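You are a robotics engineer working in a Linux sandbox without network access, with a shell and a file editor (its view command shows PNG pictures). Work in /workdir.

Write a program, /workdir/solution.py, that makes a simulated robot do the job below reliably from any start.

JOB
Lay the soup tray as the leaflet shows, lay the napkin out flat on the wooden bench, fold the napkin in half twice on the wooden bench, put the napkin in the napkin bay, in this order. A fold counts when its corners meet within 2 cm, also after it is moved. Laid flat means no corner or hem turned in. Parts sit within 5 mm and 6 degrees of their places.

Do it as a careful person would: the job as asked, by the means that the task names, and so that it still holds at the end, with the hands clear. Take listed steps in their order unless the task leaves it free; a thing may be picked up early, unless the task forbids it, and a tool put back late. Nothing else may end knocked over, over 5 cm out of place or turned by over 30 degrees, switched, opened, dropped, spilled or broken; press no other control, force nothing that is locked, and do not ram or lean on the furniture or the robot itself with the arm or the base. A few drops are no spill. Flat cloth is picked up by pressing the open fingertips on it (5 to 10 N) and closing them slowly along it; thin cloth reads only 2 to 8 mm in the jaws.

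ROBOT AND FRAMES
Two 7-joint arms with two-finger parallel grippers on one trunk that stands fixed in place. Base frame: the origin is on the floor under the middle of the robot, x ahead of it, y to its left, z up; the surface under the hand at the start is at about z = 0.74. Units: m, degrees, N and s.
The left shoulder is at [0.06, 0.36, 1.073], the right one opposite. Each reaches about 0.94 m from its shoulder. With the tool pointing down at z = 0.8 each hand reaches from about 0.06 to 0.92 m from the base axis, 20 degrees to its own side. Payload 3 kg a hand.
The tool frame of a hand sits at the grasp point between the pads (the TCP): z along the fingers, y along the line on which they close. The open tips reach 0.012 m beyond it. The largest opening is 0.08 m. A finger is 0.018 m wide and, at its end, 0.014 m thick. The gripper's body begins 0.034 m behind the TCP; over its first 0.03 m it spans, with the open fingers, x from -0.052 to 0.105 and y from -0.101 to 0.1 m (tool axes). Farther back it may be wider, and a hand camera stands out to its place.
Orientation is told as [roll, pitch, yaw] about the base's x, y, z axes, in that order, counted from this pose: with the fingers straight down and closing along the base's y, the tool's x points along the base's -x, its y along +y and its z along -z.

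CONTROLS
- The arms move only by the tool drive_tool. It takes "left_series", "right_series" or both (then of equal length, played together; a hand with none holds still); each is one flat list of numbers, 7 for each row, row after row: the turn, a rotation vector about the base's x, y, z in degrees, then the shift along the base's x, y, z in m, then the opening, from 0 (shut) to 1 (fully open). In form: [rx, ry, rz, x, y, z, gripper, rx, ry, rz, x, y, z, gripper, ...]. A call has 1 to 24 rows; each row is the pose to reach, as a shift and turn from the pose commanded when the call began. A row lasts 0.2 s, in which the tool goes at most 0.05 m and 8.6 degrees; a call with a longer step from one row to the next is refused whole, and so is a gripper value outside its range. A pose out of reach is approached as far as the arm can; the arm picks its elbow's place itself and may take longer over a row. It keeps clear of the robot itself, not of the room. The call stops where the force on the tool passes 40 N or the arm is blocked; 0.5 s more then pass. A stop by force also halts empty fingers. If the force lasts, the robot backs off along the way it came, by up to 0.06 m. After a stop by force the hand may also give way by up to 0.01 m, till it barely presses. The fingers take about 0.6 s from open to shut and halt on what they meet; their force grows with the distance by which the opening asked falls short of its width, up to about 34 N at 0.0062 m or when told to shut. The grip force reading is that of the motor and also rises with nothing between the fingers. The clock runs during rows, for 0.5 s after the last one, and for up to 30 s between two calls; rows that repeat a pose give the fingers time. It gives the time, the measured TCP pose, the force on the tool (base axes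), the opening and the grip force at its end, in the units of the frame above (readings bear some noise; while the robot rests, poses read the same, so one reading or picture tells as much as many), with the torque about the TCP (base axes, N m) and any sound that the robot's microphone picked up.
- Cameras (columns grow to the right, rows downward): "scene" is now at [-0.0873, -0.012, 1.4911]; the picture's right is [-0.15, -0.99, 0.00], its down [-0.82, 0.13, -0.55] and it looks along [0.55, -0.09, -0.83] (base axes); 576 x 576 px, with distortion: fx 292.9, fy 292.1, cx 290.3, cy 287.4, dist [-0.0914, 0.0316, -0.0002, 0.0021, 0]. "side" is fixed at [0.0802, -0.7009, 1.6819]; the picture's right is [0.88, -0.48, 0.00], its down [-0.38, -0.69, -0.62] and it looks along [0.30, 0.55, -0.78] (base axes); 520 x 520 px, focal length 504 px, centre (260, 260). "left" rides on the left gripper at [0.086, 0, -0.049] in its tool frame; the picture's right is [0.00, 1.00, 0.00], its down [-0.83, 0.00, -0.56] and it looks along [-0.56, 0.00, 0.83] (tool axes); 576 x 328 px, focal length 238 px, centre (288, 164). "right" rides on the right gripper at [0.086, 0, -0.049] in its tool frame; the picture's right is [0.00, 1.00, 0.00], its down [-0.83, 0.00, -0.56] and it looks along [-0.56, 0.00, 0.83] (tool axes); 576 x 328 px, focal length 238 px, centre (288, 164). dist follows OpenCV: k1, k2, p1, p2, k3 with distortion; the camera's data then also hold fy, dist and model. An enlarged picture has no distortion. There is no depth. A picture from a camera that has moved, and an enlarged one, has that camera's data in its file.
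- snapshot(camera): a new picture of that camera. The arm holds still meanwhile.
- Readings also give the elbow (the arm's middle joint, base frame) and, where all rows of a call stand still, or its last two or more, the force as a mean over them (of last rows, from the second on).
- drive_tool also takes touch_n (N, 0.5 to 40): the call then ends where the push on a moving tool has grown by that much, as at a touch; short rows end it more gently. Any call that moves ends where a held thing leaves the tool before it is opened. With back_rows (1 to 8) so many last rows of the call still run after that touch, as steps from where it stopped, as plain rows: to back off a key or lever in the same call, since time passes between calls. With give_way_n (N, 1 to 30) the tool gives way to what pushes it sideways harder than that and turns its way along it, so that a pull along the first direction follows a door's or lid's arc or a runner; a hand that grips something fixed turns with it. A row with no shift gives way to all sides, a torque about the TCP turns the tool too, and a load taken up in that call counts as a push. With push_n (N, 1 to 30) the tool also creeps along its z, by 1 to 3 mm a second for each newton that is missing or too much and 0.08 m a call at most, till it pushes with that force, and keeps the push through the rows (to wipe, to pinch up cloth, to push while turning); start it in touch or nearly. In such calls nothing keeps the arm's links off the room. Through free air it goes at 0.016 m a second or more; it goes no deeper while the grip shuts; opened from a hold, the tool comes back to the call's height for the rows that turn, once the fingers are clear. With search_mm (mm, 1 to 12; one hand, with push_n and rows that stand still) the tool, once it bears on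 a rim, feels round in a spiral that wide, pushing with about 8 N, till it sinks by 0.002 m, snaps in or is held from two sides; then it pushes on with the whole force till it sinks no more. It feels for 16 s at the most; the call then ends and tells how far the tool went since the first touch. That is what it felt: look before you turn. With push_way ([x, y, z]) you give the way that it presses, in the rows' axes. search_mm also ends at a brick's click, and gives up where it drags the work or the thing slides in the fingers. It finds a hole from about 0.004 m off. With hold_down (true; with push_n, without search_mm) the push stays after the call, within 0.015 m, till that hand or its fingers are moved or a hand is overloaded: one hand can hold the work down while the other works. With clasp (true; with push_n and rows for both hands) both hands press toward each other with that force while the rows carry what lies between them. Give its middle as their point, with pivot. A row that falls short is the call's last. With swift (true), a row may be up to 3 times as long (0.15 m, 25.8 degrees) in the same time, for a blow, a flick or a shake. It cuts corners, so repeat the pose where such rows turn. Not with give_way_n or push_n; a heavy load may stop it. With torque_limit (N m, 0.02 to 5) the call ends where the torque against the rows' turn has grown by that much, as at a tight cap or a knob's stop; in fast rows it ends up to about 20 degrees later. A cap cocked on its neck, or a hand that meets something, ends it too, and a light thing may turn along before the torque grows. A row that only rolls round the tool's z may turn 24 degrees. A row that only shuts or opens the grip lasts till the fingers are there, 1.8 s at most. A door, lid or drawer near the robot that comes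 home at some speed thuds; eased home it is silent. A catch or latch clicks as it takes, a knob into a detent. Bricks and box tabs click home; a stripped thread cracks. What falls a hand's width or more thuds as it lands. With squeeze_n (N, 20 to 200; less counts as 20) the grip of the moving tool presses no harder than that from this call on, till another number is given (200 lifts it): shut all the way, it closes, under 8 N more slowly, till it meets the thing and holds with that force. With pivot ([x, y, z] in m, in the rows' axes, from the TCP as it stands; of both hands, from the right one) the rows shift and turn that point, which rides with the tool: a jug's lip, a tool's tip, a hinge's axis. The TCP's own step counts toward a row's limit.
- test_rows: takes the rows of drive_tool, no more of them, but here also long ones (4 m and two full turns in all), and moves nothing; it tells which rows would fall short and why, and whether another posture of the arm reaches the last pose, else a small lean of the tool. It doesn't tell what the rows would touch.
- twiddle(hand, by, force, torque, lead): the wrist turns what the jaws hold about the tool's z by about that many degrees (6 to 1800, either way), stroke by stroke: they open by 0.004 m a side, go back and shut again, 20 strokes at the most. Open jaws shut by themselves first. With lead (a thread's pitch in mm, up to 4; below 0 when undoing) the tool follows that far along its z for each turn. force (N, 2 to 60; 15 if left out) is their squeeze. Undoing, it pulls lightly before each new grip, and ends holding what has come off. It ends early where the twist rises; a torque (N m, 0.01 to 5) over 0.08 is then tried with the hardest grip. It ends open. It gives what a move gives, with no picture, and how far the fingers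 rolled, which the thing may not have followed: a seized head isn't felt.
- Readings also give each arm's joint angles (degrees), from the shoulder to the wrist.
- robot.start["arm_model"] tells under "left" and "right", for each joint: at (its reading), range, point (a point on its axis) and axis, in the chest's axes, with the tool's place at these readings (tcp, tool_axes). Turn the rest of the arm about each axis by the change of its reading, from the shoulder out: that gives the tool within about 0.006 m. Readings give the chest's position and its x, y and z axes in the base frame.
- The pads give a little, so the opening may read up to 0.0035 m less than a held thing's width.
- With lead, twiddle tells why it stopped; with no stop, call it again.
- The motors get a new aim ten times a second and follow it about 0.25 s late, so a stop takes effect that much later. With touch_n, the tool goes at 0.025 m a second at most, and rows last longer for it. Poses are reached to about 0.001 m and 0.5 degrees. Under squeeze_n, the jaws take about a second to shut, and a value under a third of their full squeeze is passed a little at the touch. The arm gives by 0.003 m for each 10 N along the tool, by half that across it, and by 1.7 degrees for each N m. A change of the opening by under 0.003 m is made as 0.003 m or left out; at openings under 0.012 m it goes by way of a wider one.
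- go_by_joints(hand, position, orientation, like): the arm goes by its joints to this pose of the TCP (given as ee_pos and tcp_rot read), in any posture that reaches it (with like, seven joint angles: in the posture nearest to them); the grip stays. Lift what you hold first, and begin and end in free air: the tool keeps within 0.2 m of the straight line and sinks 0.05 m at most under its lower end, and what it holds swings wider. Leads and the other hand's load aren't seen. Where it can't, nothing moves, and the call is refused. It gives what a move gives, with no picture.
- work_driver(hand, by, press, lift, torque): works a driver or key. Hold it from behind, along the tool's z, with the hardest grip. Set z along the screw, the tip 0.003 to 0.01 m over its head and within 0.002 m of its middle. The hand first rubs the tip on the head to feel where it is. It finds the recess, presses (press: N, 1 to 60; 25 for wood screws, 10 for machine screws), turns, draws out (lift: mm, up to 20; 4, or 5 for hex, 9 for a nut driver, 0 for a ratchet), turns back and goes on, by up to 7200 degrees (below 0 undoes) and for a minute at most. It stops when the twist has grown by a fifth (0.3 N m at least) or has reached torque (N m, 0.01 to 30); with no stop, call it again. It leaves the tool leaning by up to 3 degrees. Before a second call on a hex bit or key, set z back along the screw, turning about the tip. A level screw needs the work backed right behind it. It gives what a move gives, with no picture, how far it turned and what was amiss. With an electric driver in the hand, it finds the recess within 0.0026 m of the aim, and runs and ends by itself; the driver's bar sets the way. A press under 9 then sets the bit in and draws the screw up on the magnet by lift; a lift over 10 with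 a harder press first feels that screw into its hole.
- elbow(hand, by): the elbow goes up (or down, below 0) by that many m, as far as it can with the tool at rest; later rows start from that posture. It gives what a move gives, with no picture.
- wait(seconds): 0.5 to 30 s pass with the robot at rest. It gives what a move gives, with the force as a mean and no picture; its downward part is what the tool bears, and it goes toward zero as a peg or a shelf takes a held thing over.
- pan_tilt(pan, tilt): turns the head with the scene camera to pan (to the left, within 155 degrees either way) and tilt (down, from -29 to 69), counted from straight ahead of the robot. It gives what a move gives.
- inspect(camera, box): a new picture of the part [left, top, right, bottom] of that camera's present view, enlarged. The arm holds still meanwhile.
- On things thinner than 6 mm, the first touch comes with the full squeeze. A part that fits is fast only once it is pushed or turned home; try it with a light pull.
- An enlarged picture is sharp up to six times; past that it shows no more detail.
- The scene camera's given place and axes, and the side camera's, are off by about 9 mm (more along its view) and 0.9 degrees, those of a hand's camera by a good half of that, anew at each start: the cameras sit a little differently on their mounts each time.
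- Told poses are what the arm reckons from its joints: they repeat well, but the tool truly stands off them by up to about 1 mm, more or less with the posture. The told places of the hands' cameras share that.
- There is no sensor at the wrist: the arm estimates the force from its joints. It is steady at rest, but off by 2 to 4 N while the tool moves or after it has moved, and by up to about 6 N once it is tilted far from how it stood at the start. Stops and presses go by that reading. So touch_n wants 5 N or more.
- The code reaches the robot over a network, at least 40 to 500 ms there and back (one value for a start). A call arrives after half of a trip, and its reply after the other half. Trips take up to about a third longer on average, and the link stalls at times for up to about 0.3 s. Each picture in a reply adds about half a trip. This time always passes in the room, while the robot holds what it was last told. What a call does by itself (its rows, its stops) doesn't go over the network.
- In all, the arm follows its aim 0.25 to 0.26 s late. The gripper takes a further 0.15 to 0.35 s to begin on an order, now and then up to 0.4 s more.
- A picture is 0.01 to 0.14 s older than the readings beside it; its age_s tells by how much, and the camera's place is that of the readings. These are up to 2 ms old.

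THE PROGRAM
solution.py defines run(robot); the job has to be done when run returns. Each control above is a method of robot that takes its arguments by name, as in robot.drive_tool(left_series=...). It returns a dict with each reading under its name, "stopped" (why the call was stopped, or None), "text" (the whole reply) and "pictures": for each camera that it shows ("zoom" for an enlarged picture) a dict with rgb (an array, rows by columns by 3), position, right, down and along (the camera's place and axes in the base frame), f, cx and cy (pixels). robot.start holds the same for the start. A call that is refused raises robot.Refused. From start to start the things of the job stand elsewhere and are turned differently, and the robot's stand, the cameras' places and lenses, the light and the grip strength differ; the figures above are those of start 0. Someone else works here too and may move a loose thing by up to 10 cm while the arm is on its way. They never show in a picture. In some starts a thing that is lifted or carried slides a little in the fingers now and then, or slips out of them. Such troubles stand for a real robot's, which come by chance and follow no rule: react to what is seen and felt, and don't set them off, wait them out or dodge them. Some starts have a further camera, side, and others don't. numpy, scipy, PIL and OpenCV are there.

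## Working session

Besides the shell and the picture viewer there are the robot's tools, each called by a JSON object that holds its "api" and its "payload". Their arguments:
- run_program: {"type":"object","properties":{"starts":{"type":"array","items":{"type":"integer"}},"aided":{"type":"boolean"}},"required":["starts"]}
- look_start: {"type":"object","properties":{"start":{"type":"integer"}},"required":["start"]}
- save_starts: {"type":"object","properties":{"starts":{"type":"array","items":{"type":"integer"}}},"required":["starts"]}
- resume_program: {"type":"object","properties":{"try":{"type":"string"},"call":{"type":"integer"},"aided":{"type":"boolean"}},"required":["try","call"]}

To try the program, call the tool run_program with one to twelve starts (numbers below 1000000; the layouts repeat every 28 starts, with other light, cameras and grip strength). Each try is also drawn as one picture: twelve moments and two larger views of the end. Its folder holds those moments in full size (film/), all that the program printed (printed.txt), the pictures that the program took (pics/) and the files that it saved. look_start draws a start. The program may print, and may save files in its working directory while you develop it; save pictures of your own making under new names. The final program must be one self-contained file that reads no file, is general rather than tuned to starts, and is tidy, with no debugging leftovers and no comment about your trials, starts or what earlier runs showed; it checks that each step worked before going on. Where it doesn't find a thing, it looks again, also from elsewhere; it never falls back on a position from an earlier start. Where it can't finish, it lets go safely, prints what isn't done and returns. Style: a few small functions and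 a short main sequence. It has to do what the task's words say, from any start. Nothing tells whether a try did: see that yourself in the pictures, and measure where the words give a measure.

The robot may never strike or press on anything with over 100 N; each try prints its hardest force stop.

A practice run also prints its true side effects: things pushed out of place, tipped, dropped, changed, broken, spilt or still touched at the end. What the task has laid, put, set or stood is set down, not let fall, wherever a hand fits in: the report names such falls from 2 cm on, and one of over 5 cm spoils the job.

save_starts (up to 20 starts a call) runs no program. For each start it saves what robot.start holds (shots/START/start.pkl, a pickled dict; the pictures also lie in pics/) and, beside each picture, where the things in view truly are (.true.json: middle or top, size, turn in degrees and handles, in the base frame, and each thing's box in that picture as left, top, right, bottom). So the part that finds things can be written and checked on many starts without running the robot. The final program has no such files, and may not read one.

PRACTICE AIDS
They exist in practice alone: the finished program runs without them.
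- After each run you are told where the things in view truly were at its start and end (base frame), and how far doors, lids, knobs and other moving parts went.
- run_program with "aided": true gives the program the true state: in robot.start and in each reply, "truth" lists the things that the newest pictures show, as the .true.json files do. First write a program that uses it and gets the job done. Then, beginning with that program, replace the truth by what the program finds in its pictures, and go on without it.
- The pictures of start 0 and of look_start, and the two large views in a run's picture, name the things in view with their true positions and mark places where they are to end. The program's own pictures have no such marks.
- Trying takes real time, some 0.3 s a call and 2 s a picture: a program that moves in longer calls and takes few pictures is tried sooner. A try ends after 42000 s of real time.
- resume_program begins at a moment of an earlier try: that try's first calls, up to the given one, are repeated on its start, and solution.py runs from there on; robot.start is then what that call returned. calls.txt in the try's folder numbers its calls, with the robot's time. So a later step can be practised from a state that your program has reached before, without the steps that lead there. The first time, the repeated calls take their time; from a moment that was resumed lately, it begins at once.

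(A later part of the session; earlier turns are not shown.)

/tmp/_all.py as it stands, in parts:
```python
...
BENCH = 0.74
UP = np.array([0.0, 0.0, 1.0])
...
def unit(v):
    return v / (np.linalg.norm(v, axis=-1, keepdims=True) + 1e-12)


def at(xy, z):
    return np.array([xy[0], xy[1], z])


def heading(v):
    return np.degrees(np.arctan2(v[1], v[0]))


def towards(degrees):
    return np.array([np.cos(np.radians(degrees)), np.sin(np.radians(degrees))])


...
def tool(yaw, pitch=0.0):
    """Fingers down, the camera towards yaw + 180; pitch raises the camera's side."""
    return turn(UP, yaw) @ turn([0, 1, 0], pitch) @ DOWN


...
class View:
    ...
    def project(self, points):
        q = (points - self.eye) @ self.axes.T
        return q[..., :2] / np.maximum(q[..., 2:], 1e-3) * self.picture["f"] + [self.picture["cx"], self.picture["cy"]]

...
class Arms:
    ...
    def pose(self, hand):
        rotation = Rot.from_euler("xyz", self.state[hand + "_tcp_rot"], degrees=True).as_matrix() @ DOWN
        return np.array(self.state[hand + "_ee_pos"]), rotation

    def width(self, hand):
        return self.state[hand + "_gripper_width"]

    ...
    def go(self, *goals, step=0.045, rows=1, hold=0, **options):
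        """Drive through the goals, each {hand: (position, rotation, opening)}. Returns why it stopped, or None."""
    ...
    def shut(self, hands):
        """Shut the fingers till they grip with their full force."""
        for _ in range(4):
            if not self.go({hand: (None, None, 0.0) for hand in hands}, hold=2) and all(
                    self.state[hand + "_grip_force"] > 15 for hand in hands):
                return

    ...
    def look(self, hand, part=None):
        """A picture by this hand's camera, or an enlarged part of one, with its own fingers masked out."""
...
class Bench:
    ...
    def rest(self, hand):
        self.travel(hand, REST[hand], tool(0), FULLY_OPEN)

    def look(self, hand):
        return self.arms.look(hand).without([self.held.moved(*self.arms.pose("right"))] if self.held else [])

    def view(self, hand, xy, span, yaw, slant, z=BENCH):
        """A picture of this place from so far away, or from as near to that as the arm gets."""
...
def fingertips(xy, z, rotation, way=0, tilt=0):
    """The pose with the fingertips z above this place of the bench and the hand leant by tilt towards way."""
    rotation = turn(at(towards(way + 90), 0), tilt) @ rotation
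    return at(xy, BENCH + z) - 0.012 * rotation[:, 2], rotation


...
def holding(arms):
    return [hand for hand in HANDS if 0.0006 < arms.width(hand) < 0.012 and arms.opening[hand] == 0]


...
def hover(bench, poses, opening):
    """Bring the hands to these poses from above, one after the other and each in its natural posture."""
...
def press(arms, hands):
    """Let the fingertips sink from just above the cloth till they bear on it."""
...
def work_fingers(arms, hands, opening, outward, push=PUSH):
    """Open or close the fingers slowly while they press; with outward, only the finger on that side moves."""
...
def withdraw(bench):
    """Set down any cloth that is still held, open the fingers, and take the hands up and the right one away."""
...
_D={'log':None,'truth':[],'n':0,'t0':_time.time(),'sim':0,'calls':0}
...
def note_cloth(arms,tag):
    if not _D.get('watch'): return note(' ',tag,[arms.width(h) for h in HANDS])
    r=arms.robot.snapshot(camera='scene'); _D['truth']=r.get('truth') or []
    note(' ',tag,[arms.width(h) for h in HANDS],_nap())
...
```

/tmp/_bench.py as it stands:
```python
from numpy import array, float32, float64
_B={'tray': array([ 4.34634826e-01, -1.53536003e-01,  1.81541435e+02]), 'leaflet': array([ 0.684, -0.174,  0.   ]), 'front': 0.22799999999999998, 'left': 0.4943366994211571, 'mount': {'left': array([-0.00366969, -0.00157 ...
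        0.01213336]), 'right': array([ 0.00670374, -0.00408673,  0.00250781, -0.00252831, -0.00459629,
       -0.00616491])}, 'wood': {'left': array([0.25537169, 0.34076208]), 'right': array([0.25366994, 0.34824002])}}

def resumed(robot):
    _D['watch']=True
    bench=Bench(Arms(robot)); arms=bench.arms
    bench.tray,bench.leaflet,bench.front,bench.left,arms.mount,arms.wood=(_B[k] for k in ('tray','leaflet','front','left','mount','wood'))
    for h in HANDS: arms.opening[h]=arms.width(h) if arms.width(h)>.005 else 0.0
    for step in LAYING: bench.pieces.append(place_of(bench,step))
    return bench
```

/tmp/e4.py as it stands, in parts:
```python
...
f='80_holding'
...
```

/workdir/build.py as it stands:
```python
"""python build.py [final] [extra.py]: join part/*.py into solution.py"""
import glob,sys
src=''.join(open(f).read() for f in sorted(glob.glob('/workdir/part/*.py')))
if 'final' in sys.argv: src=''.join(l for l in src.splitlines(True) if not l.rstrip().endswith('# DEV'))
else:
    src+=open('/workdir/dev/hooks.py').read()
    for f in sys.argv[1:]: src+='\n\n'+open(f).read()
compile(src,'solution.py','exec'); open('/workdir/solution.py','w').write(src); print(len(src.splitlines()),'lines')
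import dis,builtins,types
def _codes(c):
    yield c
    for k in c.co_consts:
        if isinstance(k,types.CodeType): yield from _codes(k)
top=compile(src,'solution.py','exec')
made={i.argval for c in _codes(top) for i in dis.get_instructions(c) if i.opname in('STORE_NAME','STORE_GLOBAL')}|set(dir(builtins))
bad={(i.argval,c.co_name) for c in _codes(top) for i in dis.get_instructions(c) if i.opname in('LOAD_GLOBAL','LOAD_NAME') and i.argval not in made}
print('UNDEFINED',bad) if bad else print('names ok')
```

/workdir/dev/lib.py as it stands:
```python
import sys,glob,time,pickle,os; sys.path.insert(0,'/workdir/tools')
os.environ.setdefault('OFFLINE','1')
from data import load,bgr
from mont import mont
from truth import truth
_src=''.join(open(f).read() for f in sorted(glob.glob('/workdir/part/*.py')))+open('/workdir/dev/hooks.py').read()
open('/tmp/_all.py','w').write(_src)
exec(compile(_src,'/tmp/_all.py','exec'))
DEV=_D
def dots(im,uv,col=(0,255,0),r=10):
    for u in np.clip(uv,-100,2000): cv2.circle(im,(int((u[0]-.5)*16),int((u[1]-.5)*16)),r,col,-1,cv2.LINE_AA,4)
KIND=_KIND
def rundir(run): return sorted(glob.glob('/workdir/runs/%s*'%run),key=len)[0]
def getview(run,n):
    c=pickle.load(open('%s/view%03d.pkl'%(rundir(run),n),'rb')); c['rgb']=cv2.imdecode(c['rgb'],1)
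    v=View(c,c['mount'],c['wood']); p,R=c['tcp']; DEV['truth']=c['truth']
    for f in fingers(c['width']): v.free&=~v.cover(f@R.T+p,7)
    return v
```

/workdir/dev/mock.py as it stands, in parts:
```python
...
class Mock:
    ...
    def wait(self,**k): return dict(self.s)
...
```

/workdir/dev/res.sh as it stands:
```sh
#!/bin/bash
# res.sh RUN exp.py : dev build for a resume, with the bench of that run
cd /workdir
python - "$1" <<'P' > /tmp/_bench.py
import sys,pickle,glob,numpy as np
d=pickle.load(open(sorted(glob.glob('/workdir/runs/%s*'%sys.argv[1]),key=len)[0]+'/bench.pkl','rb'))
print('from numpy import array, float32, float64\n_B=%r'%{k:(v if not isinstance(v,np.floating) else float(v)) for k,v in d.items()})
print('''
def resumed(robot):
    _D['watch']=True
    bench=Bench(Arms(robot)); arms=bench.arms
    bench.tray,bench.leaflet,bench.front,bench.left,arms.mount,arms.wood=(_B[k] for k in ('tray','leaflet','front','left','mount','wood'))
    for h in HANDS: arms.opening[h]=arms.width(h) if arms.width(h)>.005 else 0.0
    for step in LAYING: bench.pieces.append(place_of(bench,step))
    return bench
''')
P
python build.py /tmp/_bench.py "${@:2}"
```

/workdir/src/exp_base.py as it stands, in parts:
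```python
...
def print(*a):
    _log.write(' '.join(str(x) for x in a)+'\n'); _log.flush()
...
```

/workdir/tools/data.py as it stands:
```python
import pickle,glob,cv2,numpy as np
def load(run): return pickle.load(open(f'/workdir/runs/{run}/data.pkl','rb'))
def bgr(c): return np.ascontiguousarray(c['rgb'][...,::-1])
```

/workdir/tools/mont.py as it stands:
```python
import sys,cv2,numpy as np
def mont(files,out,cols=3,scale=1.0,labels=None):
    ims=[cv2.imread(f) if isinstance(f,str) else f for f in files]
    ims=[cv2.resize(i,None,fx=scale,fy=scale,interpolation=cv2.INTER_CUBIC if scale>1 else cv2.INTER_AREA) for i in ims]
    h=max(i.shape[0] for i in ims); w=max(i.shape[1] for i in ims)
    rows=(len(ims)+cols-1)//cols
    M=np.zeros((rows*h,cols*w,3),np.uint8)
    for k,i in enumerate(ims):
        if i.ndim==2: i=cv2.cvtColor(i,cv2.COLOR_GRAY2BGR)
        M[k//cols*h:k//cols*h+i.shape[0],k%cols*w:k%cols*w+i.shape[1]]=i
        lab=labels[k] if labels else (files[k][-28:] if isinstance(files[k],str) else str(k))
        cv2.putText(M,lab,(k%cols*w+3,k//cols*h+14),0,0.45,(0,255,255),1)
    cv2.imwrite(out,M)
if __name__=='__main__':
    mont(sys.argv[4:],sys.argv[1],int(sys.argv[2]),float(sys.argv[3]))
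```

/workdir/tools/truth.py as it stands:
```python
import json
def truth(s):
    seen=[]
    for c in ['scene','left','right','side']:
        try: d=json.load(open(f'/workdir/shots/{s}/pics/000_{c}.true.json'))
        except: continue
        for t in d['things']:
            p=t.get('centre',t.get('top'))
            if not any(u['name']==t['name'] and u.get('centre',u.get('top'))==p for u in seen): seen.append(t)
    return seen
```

```bash
cd /workdir && cat dev/t44.py; grep -A30 "TROUBLE" runs/095_start39/log.txt | head -3 | cut -c1-200; grep -B8 "TROUBLE" runs/095_start39/log.txt | cut -c1-260; tail -8 runs/095_start27/log.txt | cut -c1-300
```

```text
exec(open('/workdir/dev/lib.py').read())
import re,glob,pickle
ims=[]
for r in sys.argv[1:]:
  for d in sorted(glob.glob('/workdir/runs/%s_start*'%r)):
    n=0
    for l in open(d+'/log.txt').read().splitlines():
        m=re.match(r'EARS v(\d+) (.*)',l)
        if not m: continue
        g=re.findall(r'\((\S+) (\d+)\)',m[2][1:-1])
        for k,(b,t) in enumerate(g):
            if int(t)>15 and n<4:
                v=int(m[1])-3+k; p=pickle.load(open(d+'/view%03d.pkl'%v,'rb')); im=cv2.imdecode(p['rgb'],1)[...,::-1].copy()
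                T=[x for x in p['truth'] if x['name']=='napkin']
                if not T: continue
                K=np.array(T[0]['own_corners']); q=K-p['position']
                uv=np.c_[p['cx']+p['f']*(q@p['right'])/(q@p['along']),p['cy']+p['f']*(q@p['down'])/(q@p['along'])]
                j=np.linalg.norm(uv-np.array(im.shape[1::-1])/2,axis=1).argmin()
                cv2.circle(im,tuple(int(x) for x in uv[j]),8,(0,255,255),2)
                im=cv2.resize(im,(240,240)); cv2.putText(im,'%s:%d k%d z%.0f b%s'%(d.split('start')[-1],v,j,1000*(K[j,2]-.74),b),(4,16),0,.5,(255,255,255),2); ims.append(im); n+=1
ims=ims[:35]
while len(ims)%7: ims.append(np.zeros_like(ims[0]))
cv2.imwrite('/workdir/view/a.png',np.vstack([np.hstack(ims[i:i+7]) for i in range(0,len(ims),7)]))
TROUBLE the hand cannot get to the bench's edge
  go t=1291.5 r=2507   (l [0.6072 0.761 0.808] [-55.1 -6.4 -0.7] err 113.8 [1.9 3.4 -2.6] 0.07 0.2)
kite ([0.5 0.6106] 70) 27.38
  go t=1282.9 r=2501   (l [0.651 0.5624 0.9883] [0.2 27.7 0.3] err 0.6 [1 1.8 -2.4] 0.08 0)
  view 87 left [-13.3 35.8 -4.1 76.8 -5.6 94.1 -16.1]
 sheet v87 share 0.500 whole 1 [0.6006 0.5583] NAP open 0.52 top 0.750 d [302, 2, 289, 18, 304, 288] K [[672, 712, 725], [670, 410, 741], [671, 409, 743], [676, 698, 736]]
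  view 88 left [-13.3 35.8 -4.1 76.8 -5.6 94.1 -16.1]
  zoom 88
edge 0.02287 0.7179 [0.6756 0.7115 0.5296 0.7155 0.5258 0.4074 0.6718 0.4055]
  go t=1288.0 r=2505   (l [0.611 0.765 0.8465] [-47.9 -15.8 -2.6] err 1.3 [1 2.9 -3.2] 0.07 0.1)
  go t=1290.3 r=2506   (l [0.6096 0.754 0.785] [-55 -6.8 -0.9] err 80.3 [2.9 3.5 0] 0.07 0.1)
TROUBLE the hand cannot get to the bench's edge
repose refused right [0.38 -0.18 1.03]
  go t=747.4 r=1428   (r [0.3858 0.295 0.7685] [15.2 -5.6 8.8] err 542.3 [-1.4 -0.2 2.6] 0.0775 0)
  go t=748.2 r=1430   (r [0.3858 0.295 0.7685] [15.2 -5.6 8.8] err 191.5 [-1.4 -0.2 2.6] 0.0775 0.1)
repose refused right [0.38 -0.18 1.03]
  go t=749.2 r=1432   (r [0.3858 0.295 0.7685] [15.2 -5.6 8.8] err 542.3 [-1.4 -0.2 2.6] 0.0775 0.1)
  go t=750.0 r=1433   (r [0.3858 0.295 0.7685] [15.2 -5.6 8.8] err 191.5 [-1.4 -0.1 2.6] 0.0775 0.1)
repose refused right [0.38 -0.18 1.03]
UNFINISHED the right arm cannot get to [ 0.38 -0.18  1.03]
```

```bash
cd /workdir && n=$(grep -n "repose refused right" runs/095_start27/log.txt | head -1 | cut -d: -f1); sed -n "$((n-22)),$((n+1))p" runs/095_start27/log.txt | cut -c1-330; sed -n 60,115p part/50_bench.py; ls runs/095_start27 | head -5; tail -12 runs/095_start27/calls.txt | cut -c1-200
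```

```text
  pinched (0.0076 0.0018) NAP open 0.37 top 0.772 d [95, 223, 192, 189, 275, 94] K [[596, 338, 741], [520, 281, 741], [571, 64, 743], [453, 215, 750]]
  go t=719.0 r=1341   (l [0.5627 0.2076 1.029] [-0.2 -22.1 -169.7] err 3.9 [-0.6 -1 1.8] 0.0032 35.6) (r [0.4149 0.1788 1.027] [0 -22 9.8] err 6.2 [-0.7 -0.3 -0.5] 0.0018 26.1)
  hang (0.0032 0.0018) NAP open 0.14 top 1.043 d [131, 186, 213, 198, 276, 177] K [[553, 205, 1010], [499, 272, 911], [422, 179, 769], [360, 181, 973]]
  go t=721.7 r=1349 stopped in row 10 (left hand): the force on the tool changed by as much as was asked; the commanded pose now lies on the row's line, as far along as the tool got {'touch_n': 5} (l [0.5726 0.2089 1.029] [-0.1 -17 -170.3] err 19.9 [-3.1 -0.9 0.9] 0.0032 36.1) (r [0.4056 0.178 1.029] [-0.1 -16.3 10.1] err 18.5 [
taut 0.08028 0.01103 True
  unshaken (0.0032 0.0018) NAP open 0.14 top 1.033 d [135, 162, 207, 214, 277, 159] K [[564, 207, 1009], [485, 247, 907], [415, 181, 777], [354, 187, 975]]
  go t=726.2 r=1364  {'swift': True} (l [0.574 0.2094 1.034] [0.3 -21.1 -169.8] err 1.3 [-2.5 -1.5 0.3] 0.0032 35.3) (r [0.4055 0.1787 1.033] [0 -21.4 9.9] err 1.1 [1.7 -0.1 -0.8] 0.0018 26.5)
  shaken (0.0032 0.0018) NAP open 0.18 top 1.038 d [129, 190, 211, 217, 282, 180] K [[564, 207, 1015], [510, 246, 904], [426, 126, 783], [352, 189, 970]]
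  go t=728.8 r=1373   (l [0.6064 0.0289 1.033] [0.1 -21.7 -170] err 0.6 [-2.4 -1.1 1] 0.0032 36) (r [0.4368 -0.0008 1.032] [0.2 -22 9.9] err 0.9 [1.3 1.2 -1.7] 0.0018 26.2)
  settled (0.0032 0.0018) NAP open 0.12 top 1.037 d [135, 150, 204, 220, 280, 165] K [[597, 27, 1014], [528, 46, 900], [450, 13, 776], [383, 5, 968]]
  go t=732.2 r=1387   (l [0.5612 0.2751 0.7996] [-34.6 -5.3 -166.6] err 2.3 [-7.1 -1.1 0.9] 0.0032 36) (r [0.3951 0.2453 0.8024] [33.7 -5.2 6.8] err 2.5 [5.8 1.8 -0.6] 0.0018 27.1)
  go t=734.4 r=1395 stopped in row 8 (right hand): the arm was blocked; the commanded pose is now the measured one  (l [0.5525 0.3245 0.7615] [-21.6 -5.8 -167.8] err 4.6 [-5.1 -1.5 2.6] 0.0032 36) (r [0.3877 0.2934 0.7622] [21.8 -5.7 7.7] err 7 [4 0.9 -1] 0.0018 26.3)
  go t=736.0 r=1401  {'push_n': 7} (l [0.5534 0.3259 0.7597] [-21.6 -5.6 -167.7] err 2.5 [-5.3 -1.1 6.6] 0.0032 36.1) (r [0.3879 0.2965 0.7591] [21.8 -5.8 7.8] err 4.4 [6.7 2 8.6] 0.0018 25.9)
  go t=737.2 r=1405  {'push_n': 9} (l [0.5532 0.3271 0.7589] [-21.6 -5.6 -167.6] err 1.5 [-5.9 -3.3 6.2] 0.0032 35.8) (r [0.3881 0.2978 0.7591] [21.9 -5.9 7.8] err 1.3 [6.4 0.8 12] 0.0018 26.1)
  go t=740.2 r=1412  {'push_n': 9} (l [0.5587 0.3082 0.7639] [-21.3 -5.4 -168.1] err 12 [0.4 2.2 10.3] 0.0347 0) (r [0.3895 0.2813 0.7652] [21.8 -6 7.9] err 12.4 [-0.9 4.4 14.7] 0.0343 0.1)
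  go t=741.3 r=1415 stopped in row 3 (right hand): the arm was blocked; the commanded pose is now the measured one {'push_n': 16} (l [0.5594 0.3101 0.7615] [-15.8 -5.5 -168.6] err 1.3 [0 -1.2 2.1] 0.0354 0.2) (r [0.3893 0.2816 0.7634] [16.3 -5.7 8.2] err 0.7 [-1.2 -0.5 -0.1] 0.0354 0)
  go t=743.3 r=1419 stopped in row 7 (right hand): the arm was blocked; the commanded pose is now the measured one {'push_n': 16} (l [0.559 0.3243 0.7647] [-14.8 -5 -168.6] err 6.2 [0.9 1.3 3.3] 0.0649 0) (r [0.3862 0.2953 0.7668] [15.2 -5.7 8.9] err 5.8 [-1.2 0.8 1.4] 0.0658 0.1)
  opened (0.0649 0.0658) NAP open 0.49 top 0.774 d [112, 176, 206, 218, 280, 132] K [[543, 313, 743], [473, 225, 741], [443, 52, 742], [341, 231, 741]]
  OFF (((-69 -28 3)) ())
  go t=744.6 r=1423 stopped in row 2 (left hand): the arm was blocked (arm near the other arm); the commanded pose is now the measured one  (l [0.5573 0.3208 0.7658] [-14.7 -5.1 -168.7] err 163.5 [-11.4 0.3 23.3] 0.0768 0.1) (r [0.3842 0.2958 0.7679] [15.2 -5.6 9] err 101.5 [-4.2 0.8 3.8] 0.0775 0)
  go t=745.5 r=1424   (r [0.3856 0.2951 0.7685] [15.2 -5.6 8.9] err 542.3 [-1.1 -0.4 2.5] 0.0775 0)
  go t=746.3 r=1426   (r [0.3857 0.2951 0.7685] [15.2 -5.6 8.9] err 191.5 [-1.3 -0.3 2.4] 0.0775 0)
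repose refused right [0.38 -0.18 1.03]
  go t=747.4 r=1428   (r [0.3858 0.295 0.7685] [15.2 -5.6 8.8] err 542.3 [-1.4 -0.2 2.6] 0.0775 0)
        self.pieces, self.vacated = [], []
        self.heights = np.full(CELLS, BENCH, np.float32)
        for shoulder in SHOULDER.values():
            cv2.circle(self.heights, tuple(int(k) for k in cells(shoulder)[::-1]), int(0.11 / CELL), 1.15, -1)

    def relief(self, without=None):
        points = [np.zeros((0, 3))] + [piece.skin() for piece in self.pieces if piece is not without]
        points += [] if self.tray is None else [tray_points(self.tray)]
        points += [] if self.leaflet is None else [leaflet_body(self.leaflet)]
        return Relief(self.heights, np.vstack(points))

    def room(self, xy):
        """Whether a piece can stand here, as far as the bench's edges, the leaflet and the clutter go."""
        ahead, across = in_tray(self.leaflet, xy)
        on_bench = xy[0] > self.front + 0.012 and xy[1] < self.left - 0.012
        return on_bench and self.heights[cells(xy)] < BENCH + 0.02 and not (-0.005 < ahead < 0.25 and abs(across) < 0.21)

    def is_on_tray(self, xy):
        return np.all(abs(in_tray(self.tray, xy)) < [0.16, 0.145])

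    def levels(self, xy):
        """The heights of what a piece may stand on here."""
        return (FLOOR,) if self.is_on_tray(xy) else (BENCH, BENCH + 0.01)

    def route(self, hand, position, rotation):
        """Poses that lead up, across at the lowest safe height, and down to this pose."""
        relief, start = self.relief(), self.arms.pose(hand)
        solid = np.vstack([hand_points(self.arms.width(hand))] + ([self.held.skin()] if self.held and hand == "right" else []))
        yaws = [yaw_and_lean(hand, *pose)[0] for pose in (start, (position, rotation))]
        count = int(max(np.linalg.norm(position - start[0]) / 0.04, abs(yaws[1] - yaws[0]) / 6.5)) + 2
        straight = between(hand, start, (position, rotation), np.linspace(0, 1, count))
        level, way = BENCH, straight
        for _ in range(2):
            rises = [(p[2], relief.rise(solid @ r.T + p)[-1] + 0.015) for p, r in way]
            level = max([level] + [z + rise for z, rise in rises if rise > 0])
            way = [eased(hand, at(p, max(p[2], level)), r) for p, r in straight]
        return way[int(start[0][2] > level):] + [(position, rotation)] * int(position[2] < level)

    def travel(self, hand, position, rotation, opening=None):
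        """Move over everything on the bench to this pose, or as near to it as the arm comes with ease."""
        for _ in range(3):
            way = self.route(hand, position, rotation)
            stopped = self.arms.go(*({hand: (*pose, opening if k else None)} for k, pose in enumerate(way, len(way) == 1)))
            if not stopped or "left the tool" in stopped:
                return
            here, turned = self.arms.pose(hand)
            self.arms.go({hand: eased(hand, at(here, max(here[2], BENCH + 0.22)), turned)})
            self.arms.repose(hand, *eased(hand, at(position, max(position[2], BENCH + 0.24)), rotation))
        raise Unfinished(f"the {hand} arm cannot get to {np.round(position, 2)}")

    def rest(self, hand):
        self.travel(hand, REST[hand], tool(0), FULLY_OPEN)

    def look(self, hand):
        return self.arms.look(hand).without([self.held.moved(*self.arms.pose("right"))] if self.held else [])

bench.pkl
calls.txt
film
film.png
log.txt
374 737.2 s drive_tool
375 740.2 s drive_tool
376 741.3 s drive_tool
377 743.3 s drive_tool
378 743.4 s snapshot
379 744.6 s drive_tool
380 745.5 s drive_tool
381 746.3 s drive_tool
382 747.4 s drive_tool
383 748.2 s drive_tool
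384 749.2 s drive_tool
385 750.0 s drive_tool
```

```bash
cd /workdir && cat > dev/t50.py <<'E'
"""mesh corners 1 and 3 through fold 1: offsets from their partner corner, along the drape, along the line, up"""
import sys,re,glob,numpy as np
for r in sys.argv[1:]:
  for d in sorted(glob.glob('/workdir/runs/%s_start*'%r),key=lambda d:int(d.split('start')[-1])):
    out=None
    for l in open(d+'/log.txt').read().splitlines():
        m=re.search(r' K (\[.*\])',l); K=m and np.array(eval(m[1]))
        if l.startswith('STAGE 0'): out=[('S0',K)]
        if out is None: continue
        if l.startswith('fold 1'): f=re.findall(r'\(\[(\S+) (\S+)\] (\S+) (\S+) ',l); line,side=float(f[1][2]),int(f[1][3])
        if m and l.startswith(('  hang','  draped','STAGE 1')): out.append((l.split()[0],K))
        if l.startswith('STAGE 1'):
            a=np.radians(line+90*side); b=np.radians(line); M=np.array([[np.cos(a),np.sin(a),0],[np.cos(b),np.sin(b),0],[0,0,1]])
            s=''
            for k in (1,3):
                p=min((0,2),key=lambda j:np.linalg.norm(K[j]-K[k])); H=out[1][1]
                s+=' | k%d z0=%d '%(k,out[0][1][k,2]-740)+' '.join('%s%s'%(t[:2],(M@(Q[k]-Q[p])).round().astype(int).tolist()) for t,Q in out[1:])
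            print(d.split('start')[-1],s.replace(', ',',')); out=None
E
python dev/t50.py 095 092
```

```text
24  | k1 z0=1 ha[-3,5,-8] dr[2,5,0] ST[2,5,0] | k3 z0=2 ha[-17,-7,10] dr[-2,-8,1] ST[-3,-8,2]
24  | k1 z0=8 ha[-11,-2,7] dr[-3,0,8] ST[-3,0,7] | k3 z0=3 ha[18,-8,-6] dr[2,-3,0] ST[1,-2,0]
25  | k1 z0=2 ha[-13,-2,-4] dr[-9,-3,8] ST[-9,-3,8] | k3 z0=9 ha[25,8,-4] dr[4,2,-5] ST[5,3,-5]
26  | k1 z0=1 ha[1,5,5] dr[-7,3,1] ST[-7,3,3] | k3 z0=1 ha[32,0,-5] dr[4,-1,-4] ST[3,-2,-4]
27  | k1 z0=3 ha[-2,0,7] dr[0,1,4] ST[0,1,4] | k3 z0=22 ha[23,16,-4] dr[19,16,-4] ST[19,16,-4]
32  | k1 z0=2 ha[-14,-3,1] dr[-5,-3,4] ST[-5,-3,5] | k3 z0=14 ha[26,18,-3] dr[16,17,-9] ST[15,16,-9]
32  | k1 z0=3 ha[-10,1,4] dr[-8,-3,9] ST[-8,-3,9] | k3 z0=11 ha[21,4,-4] dr[18,16,-1] ST[18,17,-1]
39  | k1 z0=2 ha[22,0,-9] dr[0,1,0] ST[1,2,-1] | k3 z0=1 ha[-7,-29,15] dr[-6,-18,0] ST[-5,-17,0]
41  | k1 z0=7 ha[-10,9,7] dr[3,10,7] ST[2,10,7] | k3 z0=18 ha[16,-13,10] dr[21,-5,1] ST[21,-6,1]
46  | k1 z0=1 ha[6,0,-11] dr[2,0,-3] ST[1,0,-3] | k3 z0=1 ha[-19,-2,8] dr[-1,-2,0] ST[-1,-2,0]
49  | k1 z0=1 ha[-5,-7,18] dr[5,-6,1] ST[5,-5,1] | k3 z0=1 ha[29,0,-9] dr[0,-5,-9] ST[0,-5,-9]
51  | k1 z0=1 ha[-2,2,7] dr[-1,2,1] ST[-1,2,1] | k3 z0=1 ha[8,1,-6] dr[2,-1,0] ST[2,-1,0]
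51  | k1 z0=5 ha[31,-2,-6] dr[3,-2,0] ST[3,-2,0] | k3 z0=1 ha[-7,10,11] dr[1,12,1] ST[1,12,1]
51  | k1 z0=1 ha[-1,9,-5] dr[1,0,-1] ST[1,-1,-1] | k3 z0=14 ha[-20,-2,13] dr[0,-5,12] ST[0,-5,12]
24  | k1 z0=1 ha[-9,0,8] dr[-3,-3,7] ST[-3,-2,6] | k3 z0=1 ha[17,5,-5] dr[1,5,-7] ST[2,5,-5]
24  | k1 z0=1 ha[-11,1,6] dr[-1,1,2] ST[-1,1,2] | k3 z0=1 ha[12,6,-6] dr[4,2,-1] ST[4,1,-1]
26  | k1 z0=9 ha[14,-4,0] dr[6,-2,0] ST[5,-2,0] | k3 z0=2 ha[-13,5,8] dr[-2,7,5] ST[-1,7,5]
26  | k1 z0=6 ha[-22,0,8] dr[-3,-2,7] ST[-2,-2,7] | k3 z0=1 ha[12,3,-6] dr[3,1,0] ST[2,1,0]
34  | k1 z0=1 ha[-1,0,6] dr[-1,4,2] ST[-1,5,2] | k3 z0=10 ha[8,-4,-8] dr[2,-2,0] ST[2,-2,0]
34  | k1 z0=1 ha[-1,9,-2] dr[12,5,9] ST[11,5,9] | k3 z0=11 ha[-16,-8,3] dr[-10,-10,12] ST[-10,-10,12]
38  | k1 z0=4 ha[-10,9,5] dr[-8,10,5] ST[-7,11,5] | k3 z0=3 ha[16,-8,-8] dr[40,-32,4] ST[40,-32,4]
45  | k1 z0=1 ha[7,7,-6] dr[5,7,-5] ST[5,7,-5] | k3 z0=1 ha[-3,5,8] dr[-4,-5,-2] ST[-4,-5,-2]
49  | k1 z0=1 ha[-5,0,8] dr[1,0,1] ST[2,0,1] | k3 z0=1 ha[14,-7,-6] dr[60,-17,0] ST[61,-18,0]
49  | k1 z0=1 ha[1,-1,-6] dr[0,-2,0] ST[1,-2,0] | k3 z0=2 ha[-11,6,6] dr[-5,10,5] ST[-5,10,4]
```

```bash
cd /workdir && cat > dev/t51.py <<'E'
"""zooms of given mesh corners: RUN_start:lastview:corner"""
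exec(open('/workdir/dev/lib.py').read())
ims=[]
for a in sys.argv[1:]:
    r,v,j=a.split(':'); j=int(j); best=None
    for n in range(int(v)-3,int(v)+1):
        p=pickle.load(open(rundir(r)+'/view%03d.pkl'%n,'rb')); T=[x for x in p['truth'] if x['name']=='napkin']
        if not T: continue
        K=np.array(T[0]['own_corners']); q=K[j]-p['position']; uv=np.r_[p['cx']+p['f']*(q@p['right'])/(q@p['along']),p['cy']+p['f']*(q@p['down'])/(q@p['along'])]
        d=np.linalg.norm(uv-[p['cx'],p['cy']]); im=cv2.imdecode(p['rgb'],1)[...,::-1].copy(); d=np.linalg.norm(uv-np.array(im.shape[1::-1])/2)
        if best is None or d<best[0]: best=d,im,uv,K[j,2]
    _,im,uv,z=best; cv2.circle(im,tuple(int(x) for x in uv),6,(0,255,255),1); im=cv2.resize(im,(330,330)); cv2.putText(im,'%s z%.0f'%(a.split('start')[-1],1000*(z-.74)),(4,16),0,.5,(255,255,255),2); ims.append(im)
while len(ims)%4: ims.append(np.zeros_like(ims[0]))
cv2.imwrite('/workdir/view/a.png',np.vstack([np.hstack(ims[i:i+4]) for i in range(0,len(ims),4)]))
E
python dev/t51.py 095_start27:33:3 095_start32:25:3 095_start32:54:3 095_start41:19:3 095_start39:84:3 095_start51:72:3 095_start51:48:3 095_start49:51:1
```

```text
(no output)
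```

View /workdir/view/a.png

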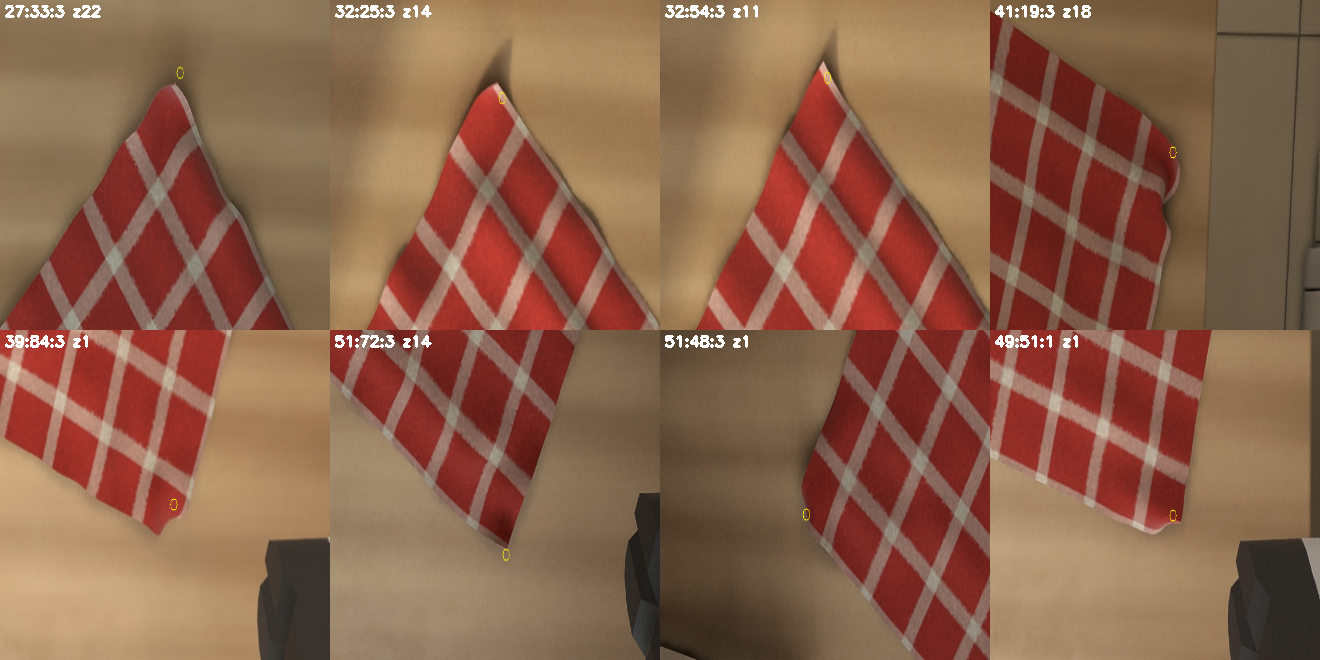

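```bash
cd /workdir && cat > dev/t52.py <<'E'
"""near-flat sheets: face, and for each mesh corner its height and shortfall (T = trailing in the last lay)"""
import sys,re,glob,numpy as np
for r in sys.argv[1:]:
  for d in sorted(glob.glob('/workdir/runs/%s_start*'%r),key=lambda d:int(d.split('start')[-1])):
    out=[]; end=None; new=False
    for l in open(d+'/log.txt').read().splitlines():
        m=re.search(r' K (\[.*\])',l); K=m and np.array(eval(m[1]))
        e=re.match(r'ends \(\(\(\[(\S+) (\S+)\]',l)
        if e: end=np.array([float(e[1]),float(e[2])])*1000; new=True
        if l.startswith('STAGE 0'): out.append('S0')
        if m and l.startswith(' sheet') and new and float(l.split()[3])>.93:
            new=False; a,b=K[1]-K[0],K[3]-K[0]; face='A' if a[0]*b[1]-a[1]*b[0]>0 else 'B'
            far=np.argsort(-np.linalg.norm(K[:,:2]-end,axis=1))[:2]; s=face
            for k in (1,3):
                short=np.mean([303-np.linalg.norm(K[k]-K[j]) for j in (0,2)])
                s+=' %s%d/%d'%('T' if k in far else 'h',K[k,2]-740,short)
            out.append(s)
    print(d.split('start')[-1],' | '.join(out))
E
python dev/t52.py 095 092
```

```text
24 A h1/5 T14/2 | A T1/-1 h2/2 | S0 | A T4/3 h1/12 | A h8/1 T3/2 | S0
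25 B h2/7 T9/6 | S0 | A T1/16 h1/17 | A h1/0 T1/25 | A T1/13 h1/4 | A h1/19 T1/6 | A h1/3 T1/15 | A h1/4 T1/17 | A T1/14 h1/32
26 B h1/1 T1/0 | S0
27 B h3/2 T25/16 | B T2/-3 h24/14 | B h3/-1 T22/9 | S0
32 B h2/0 T14/10 | S0 | B h3/0 T11/3 | S0
38 B h2/4 T1/33 | B h6/5 T2/12
39 A h2/5 T1/3 | A h2/4 T1/6 | A h3/3 T1/22 | A h2/0 T1/19 | A h2/-1 T1/20 | A h1/0 T1/20 | A h2/0 T1/21 | A h2/0 T1/19 | S0
41 B T7/2 h18/16 | S0 | B T10/9 h1/31 | B T8/0 h1/24 | B h1/13 T14/24
46 A T1/0 h1/11 | A h1/-1 T1/0 | S0 | A T1/0 h1/16 | A h1/-2 T1/15 | A h1/-3 T1/15 | A h1/-1 T1/15
49 A h1/26 T19/11 | A T1/11 h1/3 | A h1/6 T1/-1 | A T1/8 h1/-2 | A h1/22 T1/0 | A T1/11 h1/-1 | S0
50 B T1/15 h9/12 | B h1/21 T19/9 | B T1/18 h6/7 | B h11/30 T7/1 | B T1/16 h7/1 | B h6/29 T7/1 | B T1/15 h7/3 | B h11/31 T6/7 | B T1/17 h6/2 | B h11/29 T7/0
51 B h1/-1 T1/-1 | S0 | A h5/1 T1/9 | S0 | B T1/4 h14/11 | S0
24 B T1/20 h2/3 | B h1/2 T1/4 | S0 | B h1/4 T1/10 | B h1/-1 T1/2 | S0
25 B h1/2 T1/7 | S0 | B T13/2 h1/20
26 B h5/38 T3/-1 | B T9/0 h2/1 | S0 | A h6/0 T1/-1 | S0
27 A h2/14 T1/5 | A T2/0 h1/-1 | S0 | A h2/-2 T1/0 | S0 | A h1/-3 T1/2 | S0
32 B T1/3 h0/26 | B h1/12 T1/13 | B h1/17 T1/13 | B h1/19 T1/14 | B h1/12 T1/13 | B T4/2 h0/12 | B h10/21 T1/12 | B T12/8 h1/12 | B h1/26 T1/15 | B T13/8 h0/14
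34 B h1/26 T16/20 | B T6/5 h11/0 | B h1/0 T13/16 | B T1/-2 h10/0 | S0 | B T4/15 h11/7 | B T1/34 h11/6 | B h1/20 T12/15 | B T1/7 h11/4 | S0
38 A h4/3 T3/6 | S0 | B h1/8 T1/17 | B T1/0 h2/21
39 A h1/23 T1/10
41 B h1/5 T1/16 | B h1/17 T1/20 | B h1/17 T1/20
45 A h1/29 T24/27 | A T1/10 h1/5 | S0
46 B h1/33 T7/11
49 A h1/0 T1/0 | S0 | A T1/0 h5/9 | A h1/0 T2/0 | A T1/-2 h1/5 | A h1/-2 T2/0 | S0
```

```bash
cd /workdir; grep -n "STAGE 0" runs/095_start27/log.txt | cut -c1-60; awk '$2>=437 && $2<=446' runs/095_start27/calls.txt
cat > dev/exp/e96.py <<'E'
def run(robot):
    bench=resumed(robot); arms=bench.arms; H='right'
    def K(tag):
        note_cloth(arms,tag); k=_D['K']; print('%-14s z3=%.1f short=%s'%(tag,1000*(k[3,2]-BENCH),[round(303-1000*np.linalg.norm(k[3]-k[j])) for j in (0,2)]),'t=%d'%_D['sim']); return k
    bench.rest('left'); k=K('start'); out=unit(k[3,:2]-k[1,:2]); tip=(k[0]+k[2]-k[1])[:2]; tip=k[1,:2]+0.428*out
    yaw=heading(out)%180-90; yaw+=180*(yaw<0); R=tool(yaw); print(tip,yaw)
    def P(d,z,o=None): return {H:(*fingertips(tip+d*out,z,R),o)}
    def up(tag):
        arms.go({H:(arms.pose(H)[0]+0.05*UP,)},hold=2); return K(tag)
    hover(bench,{H:fingertips(tip-0.04*out,0.045,R)},0.002)
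    arms.go(P(-0.04,0.009,0.0),P(-0.008,0.006),step=0.008,hold=1)
    press(arms,[H]); up('stroked 1s')
    for rows,push in ((20,9),(120,16)):
        arms.go(P(-0.006,0.008),hold=1); press(arms,[H]); arms.go({H:()},rows=rows,push_n=push); up('pressed %d'%rows)
    robot.wait(seconds=30); k=K('waited')
    v=bench.view('left',tip,0.25,40,20); bench.look('left'); bench.rest('left')
    for close in (0.003,0.006,0.010,0.015):
        k=_D['K']; tip=k[1,:2]+0.428*out; o=0.03
        arms.go(P(-0.005-o/2,0.04,o),P(-0.005-o/2,0.008,o),hold=1); press(arms,[H]); K('  down')
        work_fingers(arms,[H],o-close,-out); K('  closed'); work_fingers(arms,[H],o,-out); up('arch %g'%close)
E
bash dev/res.sh 095_start27 dev/exp/e96.py
```

```text
273:STAGE 0 t=440 NAP open 1.00 top 0.762 d [304, 306, 295, 
218 440.2 s drive_tool
219 440.4 s snapshot
220 440.6 s inspect
221 441.0 s inspect
222 441.3 s inspect
223 441.5 s inspect
2183 lines
names ok
```

{"api": "resume_program", "payload": {"try": "095_start27", "call": 223, "aided": true}}

```text
start 27: the program ran to its end; ended at 590 s after 76 calls; force stops 0; side effects: none; picture: runs/096_start27/film.png
truly, at the start (base frame, m): soup tray middle [0.412, -0.153, 0.751], turned -89.0 degrees; straw bowl stand middle [0.328, -0.429, 0.762], turned -90.0 degrees; clay soup bowl middle [0.332, -0.557, 0.781], turned -90.0 degrees; soup bowl lid middle [0.443, -0.513, 0.771], turned -90.0 degrees; sauce dish middle [0.663, -0.478, 0.757], turned 93.0 degrees; sauce dish middle [0.552, -0.634, 0.762], turned -176.0 degrees; sauce dish middle [0.44, -0.633, 0.762], turned -14.0 degrees; cork coaster middle [0.434, -0.409, 0.757], turned -90.0 degrees; red clay tumbler middle [0.537, -0.405, 0.786],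 turned 1.0 degrees; salt shaker middle [0.599, -0.535, 0.779], turned -14.0 degrees; napkin middle [0.837, 0.349, 0.757], its own corners [[0.818, 0.308, 0.741], [0.762, 0.353, 0.741], [0.766, 0.47, 0.764], [0.936, 0.292, 0.741]], 32% lying open; wooden bench top [0.63, -0.15, 0.74], turned -90.0 degrees; napkin bay top [0.364, -0.091, 0.746], turned -89.0 degrees; tray leaflet middle [0.776, -0.127, 0.873], turned -74.0 degrees; table ware board middle [0.44, -0.495, 0.745], turned -90.0 degrees
truly, at the end (base frame, m): soup tray middle [0.412, -0.153, 0.751], turned -89.0 degrees; straw bowl stand middle [0.328, -0.429, 0.762], turned -90.0 degrees; clay soup bowl middle [0.332, -0.557, 0.781], turned -90.0 degrees; soup bowl lid middle [0.443, -0.513, 0.771], turned -90.0 degrees; sauce dish middle [0.663, -0.478, 0.757], turned 93.0 degrees; sauce dish middle [0.552, -0.634, 0.762], turned -176.0 degrees; sauce dish middle [0.44, -0.633, 0.762], turned -14.0 degrees; cork coaster middle [0.434, -0.409, 0.757], turned -90.0 degrees; red clay tumbler middle [0.537, -0.405, 0.786], turned 1.0 degrees; salt shaker middle [0.599, -0.535, 0.779], turned -14.0 degrees; napkin middle [0.549, 0.292, 0.741], its own corners [[0.573, 0.507, 0.741], [0.762, 0.271, 0.741], [0.524, 0.079, 0.743], [0.349, 0.313, 0.754]], 100% lying open; wooden bench top [0.63, -0.15, 0.74], turned -90.0 degrees; napkin bay top [0.364, -0.091, 0.746], turned -89.0 degrees
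start          z3=14.0 short=[5, 8] t=443
[0.3499 0.3109] 84.64417495714483
stroked 1s     z3=13.0 short=[4, 6] t=457
pressed 20     z3=11.0 short=[5, 6] t=467
pressed 120    z3=11.0 short=[5, 6] t=500
waited         z3=11.0 short=[5, 6] t=500
  down         z3=14.0 short=[5, 10] t=543
  closed       z3=14.0 short=[6, 8] t=546
arch 0.003     z3=12.0 short=[4, 7] t=551
  down         z3=14.0 short=[6, 9] t=555
  closed       z3=14.0 short=[5, 8] t=559
arch 0.006     z3=12.0 short=[4, 9] t=564
  down         z3=14.0 short=[6, 11] t=568
  closed       z3=16.0 short=[9, 14] t=572
arch 0.01      z3=12.0 short=[5, 10] t=576
  down         z3=14.0 short=[7, 11] t=581
  closed       z3=14.0 short=[13, 18] t=584
arch 0.015     z3=14.0 short=[6, 11] t=589
```

```bash
cd /workdir
cat > dev/exp/e97.py <<'E'
def run(robot):
    bench=resumed(robot); arms=bench.arms; H='right'
    def K(tag):
        note_cloth(arms,tag); k=_D['K']; print('%-14s z3=%.1f d=%.1f short=%s'%(tag,1000*(k[3,2]-BENCH),1000*(k[3,:2]-hinge)@out,[round(303-1000*np.linalg.norm(k[3]-k[j])) for j in (0,2)]),'w=%.4f'%arms.width(H),'t=%d'%_D['sim']); return k
    note_cloth(arms,''); k=_D['K']; out=unit(k[3,:2]-k[1,:2]); hinge=k[1,:2]+0.4155*out
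    yaw=heading(out)%180-90; yaw+=180*(yaw<0); R=tool(yaw)
    def P(d,z,o=None): return {H:(*fingertips(hinge+d*out,z,R),o)}
    def pic(tag):
        v=bench.view('left',hinge-0.03*out,0.3,-60,45); p=v.project(np.array([at(hinge-0.03*out+0.08*towards(a),BENCH+.01) for a in range(0,360,45)]))
        r=robot.inspect(camera='left',box=[int(x) for x in np.clip([p.min(0)-15,p.max(0)],0,(576,328)).ravel()]); cv2.imwrite('p_%s.jpg'%tag,r['pictures']['zoom']['rgb'][...,::-1]); bench.rest('left')
    K('start'); pic('0')
    for n,low in enumerate((0.016,0.01,0.006)):
        hover(bench,{H:fingertips(hinge,0.045,R)},0.024)
        arms.go(P(0,0.0025),step=0.01,hold=1); K(' down')
        arms.go(P(0,0.0025,0.008),rows=5); arms.shut([H]); K(' shut')
        if not holding(arms): break
        arms.go(P(-0.008,0.03),P(-0.05,0.06),P(-0.1,0.04),P(-0.11,low),step=0.015,hold=2); K(' turned')
        arms.go(P(-0.1,0.04),P(-0.05,0.06),P(-0.008,0.028),step=0.015,hold=1); K(' back')
        arms.go(P(-0.008,0.028,0.03),rows=3,hold=1); withdraw(bench); k=K('cured %g'%low); pic(str(n+1))
        if k[3,2]-BENCH<0.006: break
        hinge=k[1,:2]+0.4155*unit(k[3,:2]-k[1,:2])
E
bash dev/res.sh 095_start27 dev/exp/e97.py
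```

```text
2184 lines
names ok
```

{"api": "resume_program", "payload": {"try": "095_start27", "call": 223, "aided": true}}

```text
start 27: the program ran to its end; ended at 478 s after 26 calls; force stops 0; side effects: none; picture: runs/097_start27/film.png
truly, at the start (base frame, m): soup tray middle [0.412, -0.153, 0.751], turned -89.0 degrees; straw bowl stand middle [0.328, -0.429, 0.762], turned -90.0 degrees; clay soup bowl middle [0.332, -0.557, 0.781], turned -90.0 degrees; soup bowl lid middle [0.443, -0.513, 0.771], turned -90.0 degrees; sauce dish middle [0.663, -0.478, 0.757], turned 93.0 degrees; sauce dish middle [0.552, -0.634, 0.762], turned -176.0 degrees; sauce dish middle [0.44, -0.633, 0.762], turned -14.0 degrees; cork coaster middle [0.434, -0.409, 0.757], turned -90.0 degrees; red clay tumbler middle [0.537, -0.405, 0.786], turned 1.0 degrees; salt shaker middle [0.599, -0.535, 0.779], turned -14.0 degrees; napkin middle [0.837, 0.349, 0.757], its own corners [[0.818, 0.308, 0.741], [0.762, 0.353, 0.741], [0.766, 0.47, 0.764], [0.936, 0.292, 0.741]], 32% lying open; wooden bench top [0.63, -0.15, 0.74], turned -90.0 degrees; napkin bay top [0.364, -0.091, 0.746], turned -89.0 degrees; tray leaflet middle [0.776, -0.127, 0.873], turned -74.0 degrees; table ware board middle [0.44, -0.495, 0.745], turned -90.0 degrees
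truly, at the end (base frame, m): soup tray middle [0.412, -0.153, 0.751], turned -89.0 degrees; straw bowl stand middle [0.328, -0.429, 0.762], turned -90.0 degrees; clay soup bowl middle [0.332, -0.557, 0.781], turned -90.0 degrees; soup bowl lid middle [0.443, -0.513, 0.771], turned -90.0 degrees; sauce dish middle [0.663, -0.478, 0.757], turned 93.0 degrees; sauce dish middle [0.552, -0.634, 0.762], turned -176.0 degrees; sauce dish middle [0.44, -0.633, 0.762], turned -14.0 degrees; cork coaster middle [0.434, -0.409, 0.757], turned -90.0 degrees; red clay tumbler middle [0.537, -0.405, 0.786], turned 1.0 degrees; salt shaker middle [0.599, -0.535, 0.779], turned -14.0 degrees; napkin middle [0.562, 0.29, 0.741], its own corners [[0.584, 0.506, 0.741], [0.776, 0.271, 0.741], [0.54, 0.077, 0.743], [0.35, 0.312, 0.745]], 100% lying open; wooden bench top [0.63, -0.15, 0.74], turned -90.0 degrees; napkin bay top [0.364, -0.091, 0.746], turned -89.0 degrees; table ware board middle [0.44, -0.495, 0.745], turned -90.0 degrees; tray leaflet middle [0.776, -0.127, 0.873], turned -74.0 degrees
start          z3=14.0 d=2.3 short=[5, 8] w=0.0782 t=0
 down          z3=16.0 d=0.2 short=[6, 10] w=0.0242 t=455
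 shut          z3=10.0 d=0.4 short=[7, 9] w=0.0014 t=458
 turned        z3=24.0 d=-110.0 short=[68, 68] w=0.0014 t=462
 back          z3=36.0 d=-7.6 short=[11, 13] w=0.0014 t=465
cured 0.016    z3=5.0 d=12.5 short=[-1, 1] w=0.0304 t=472
```

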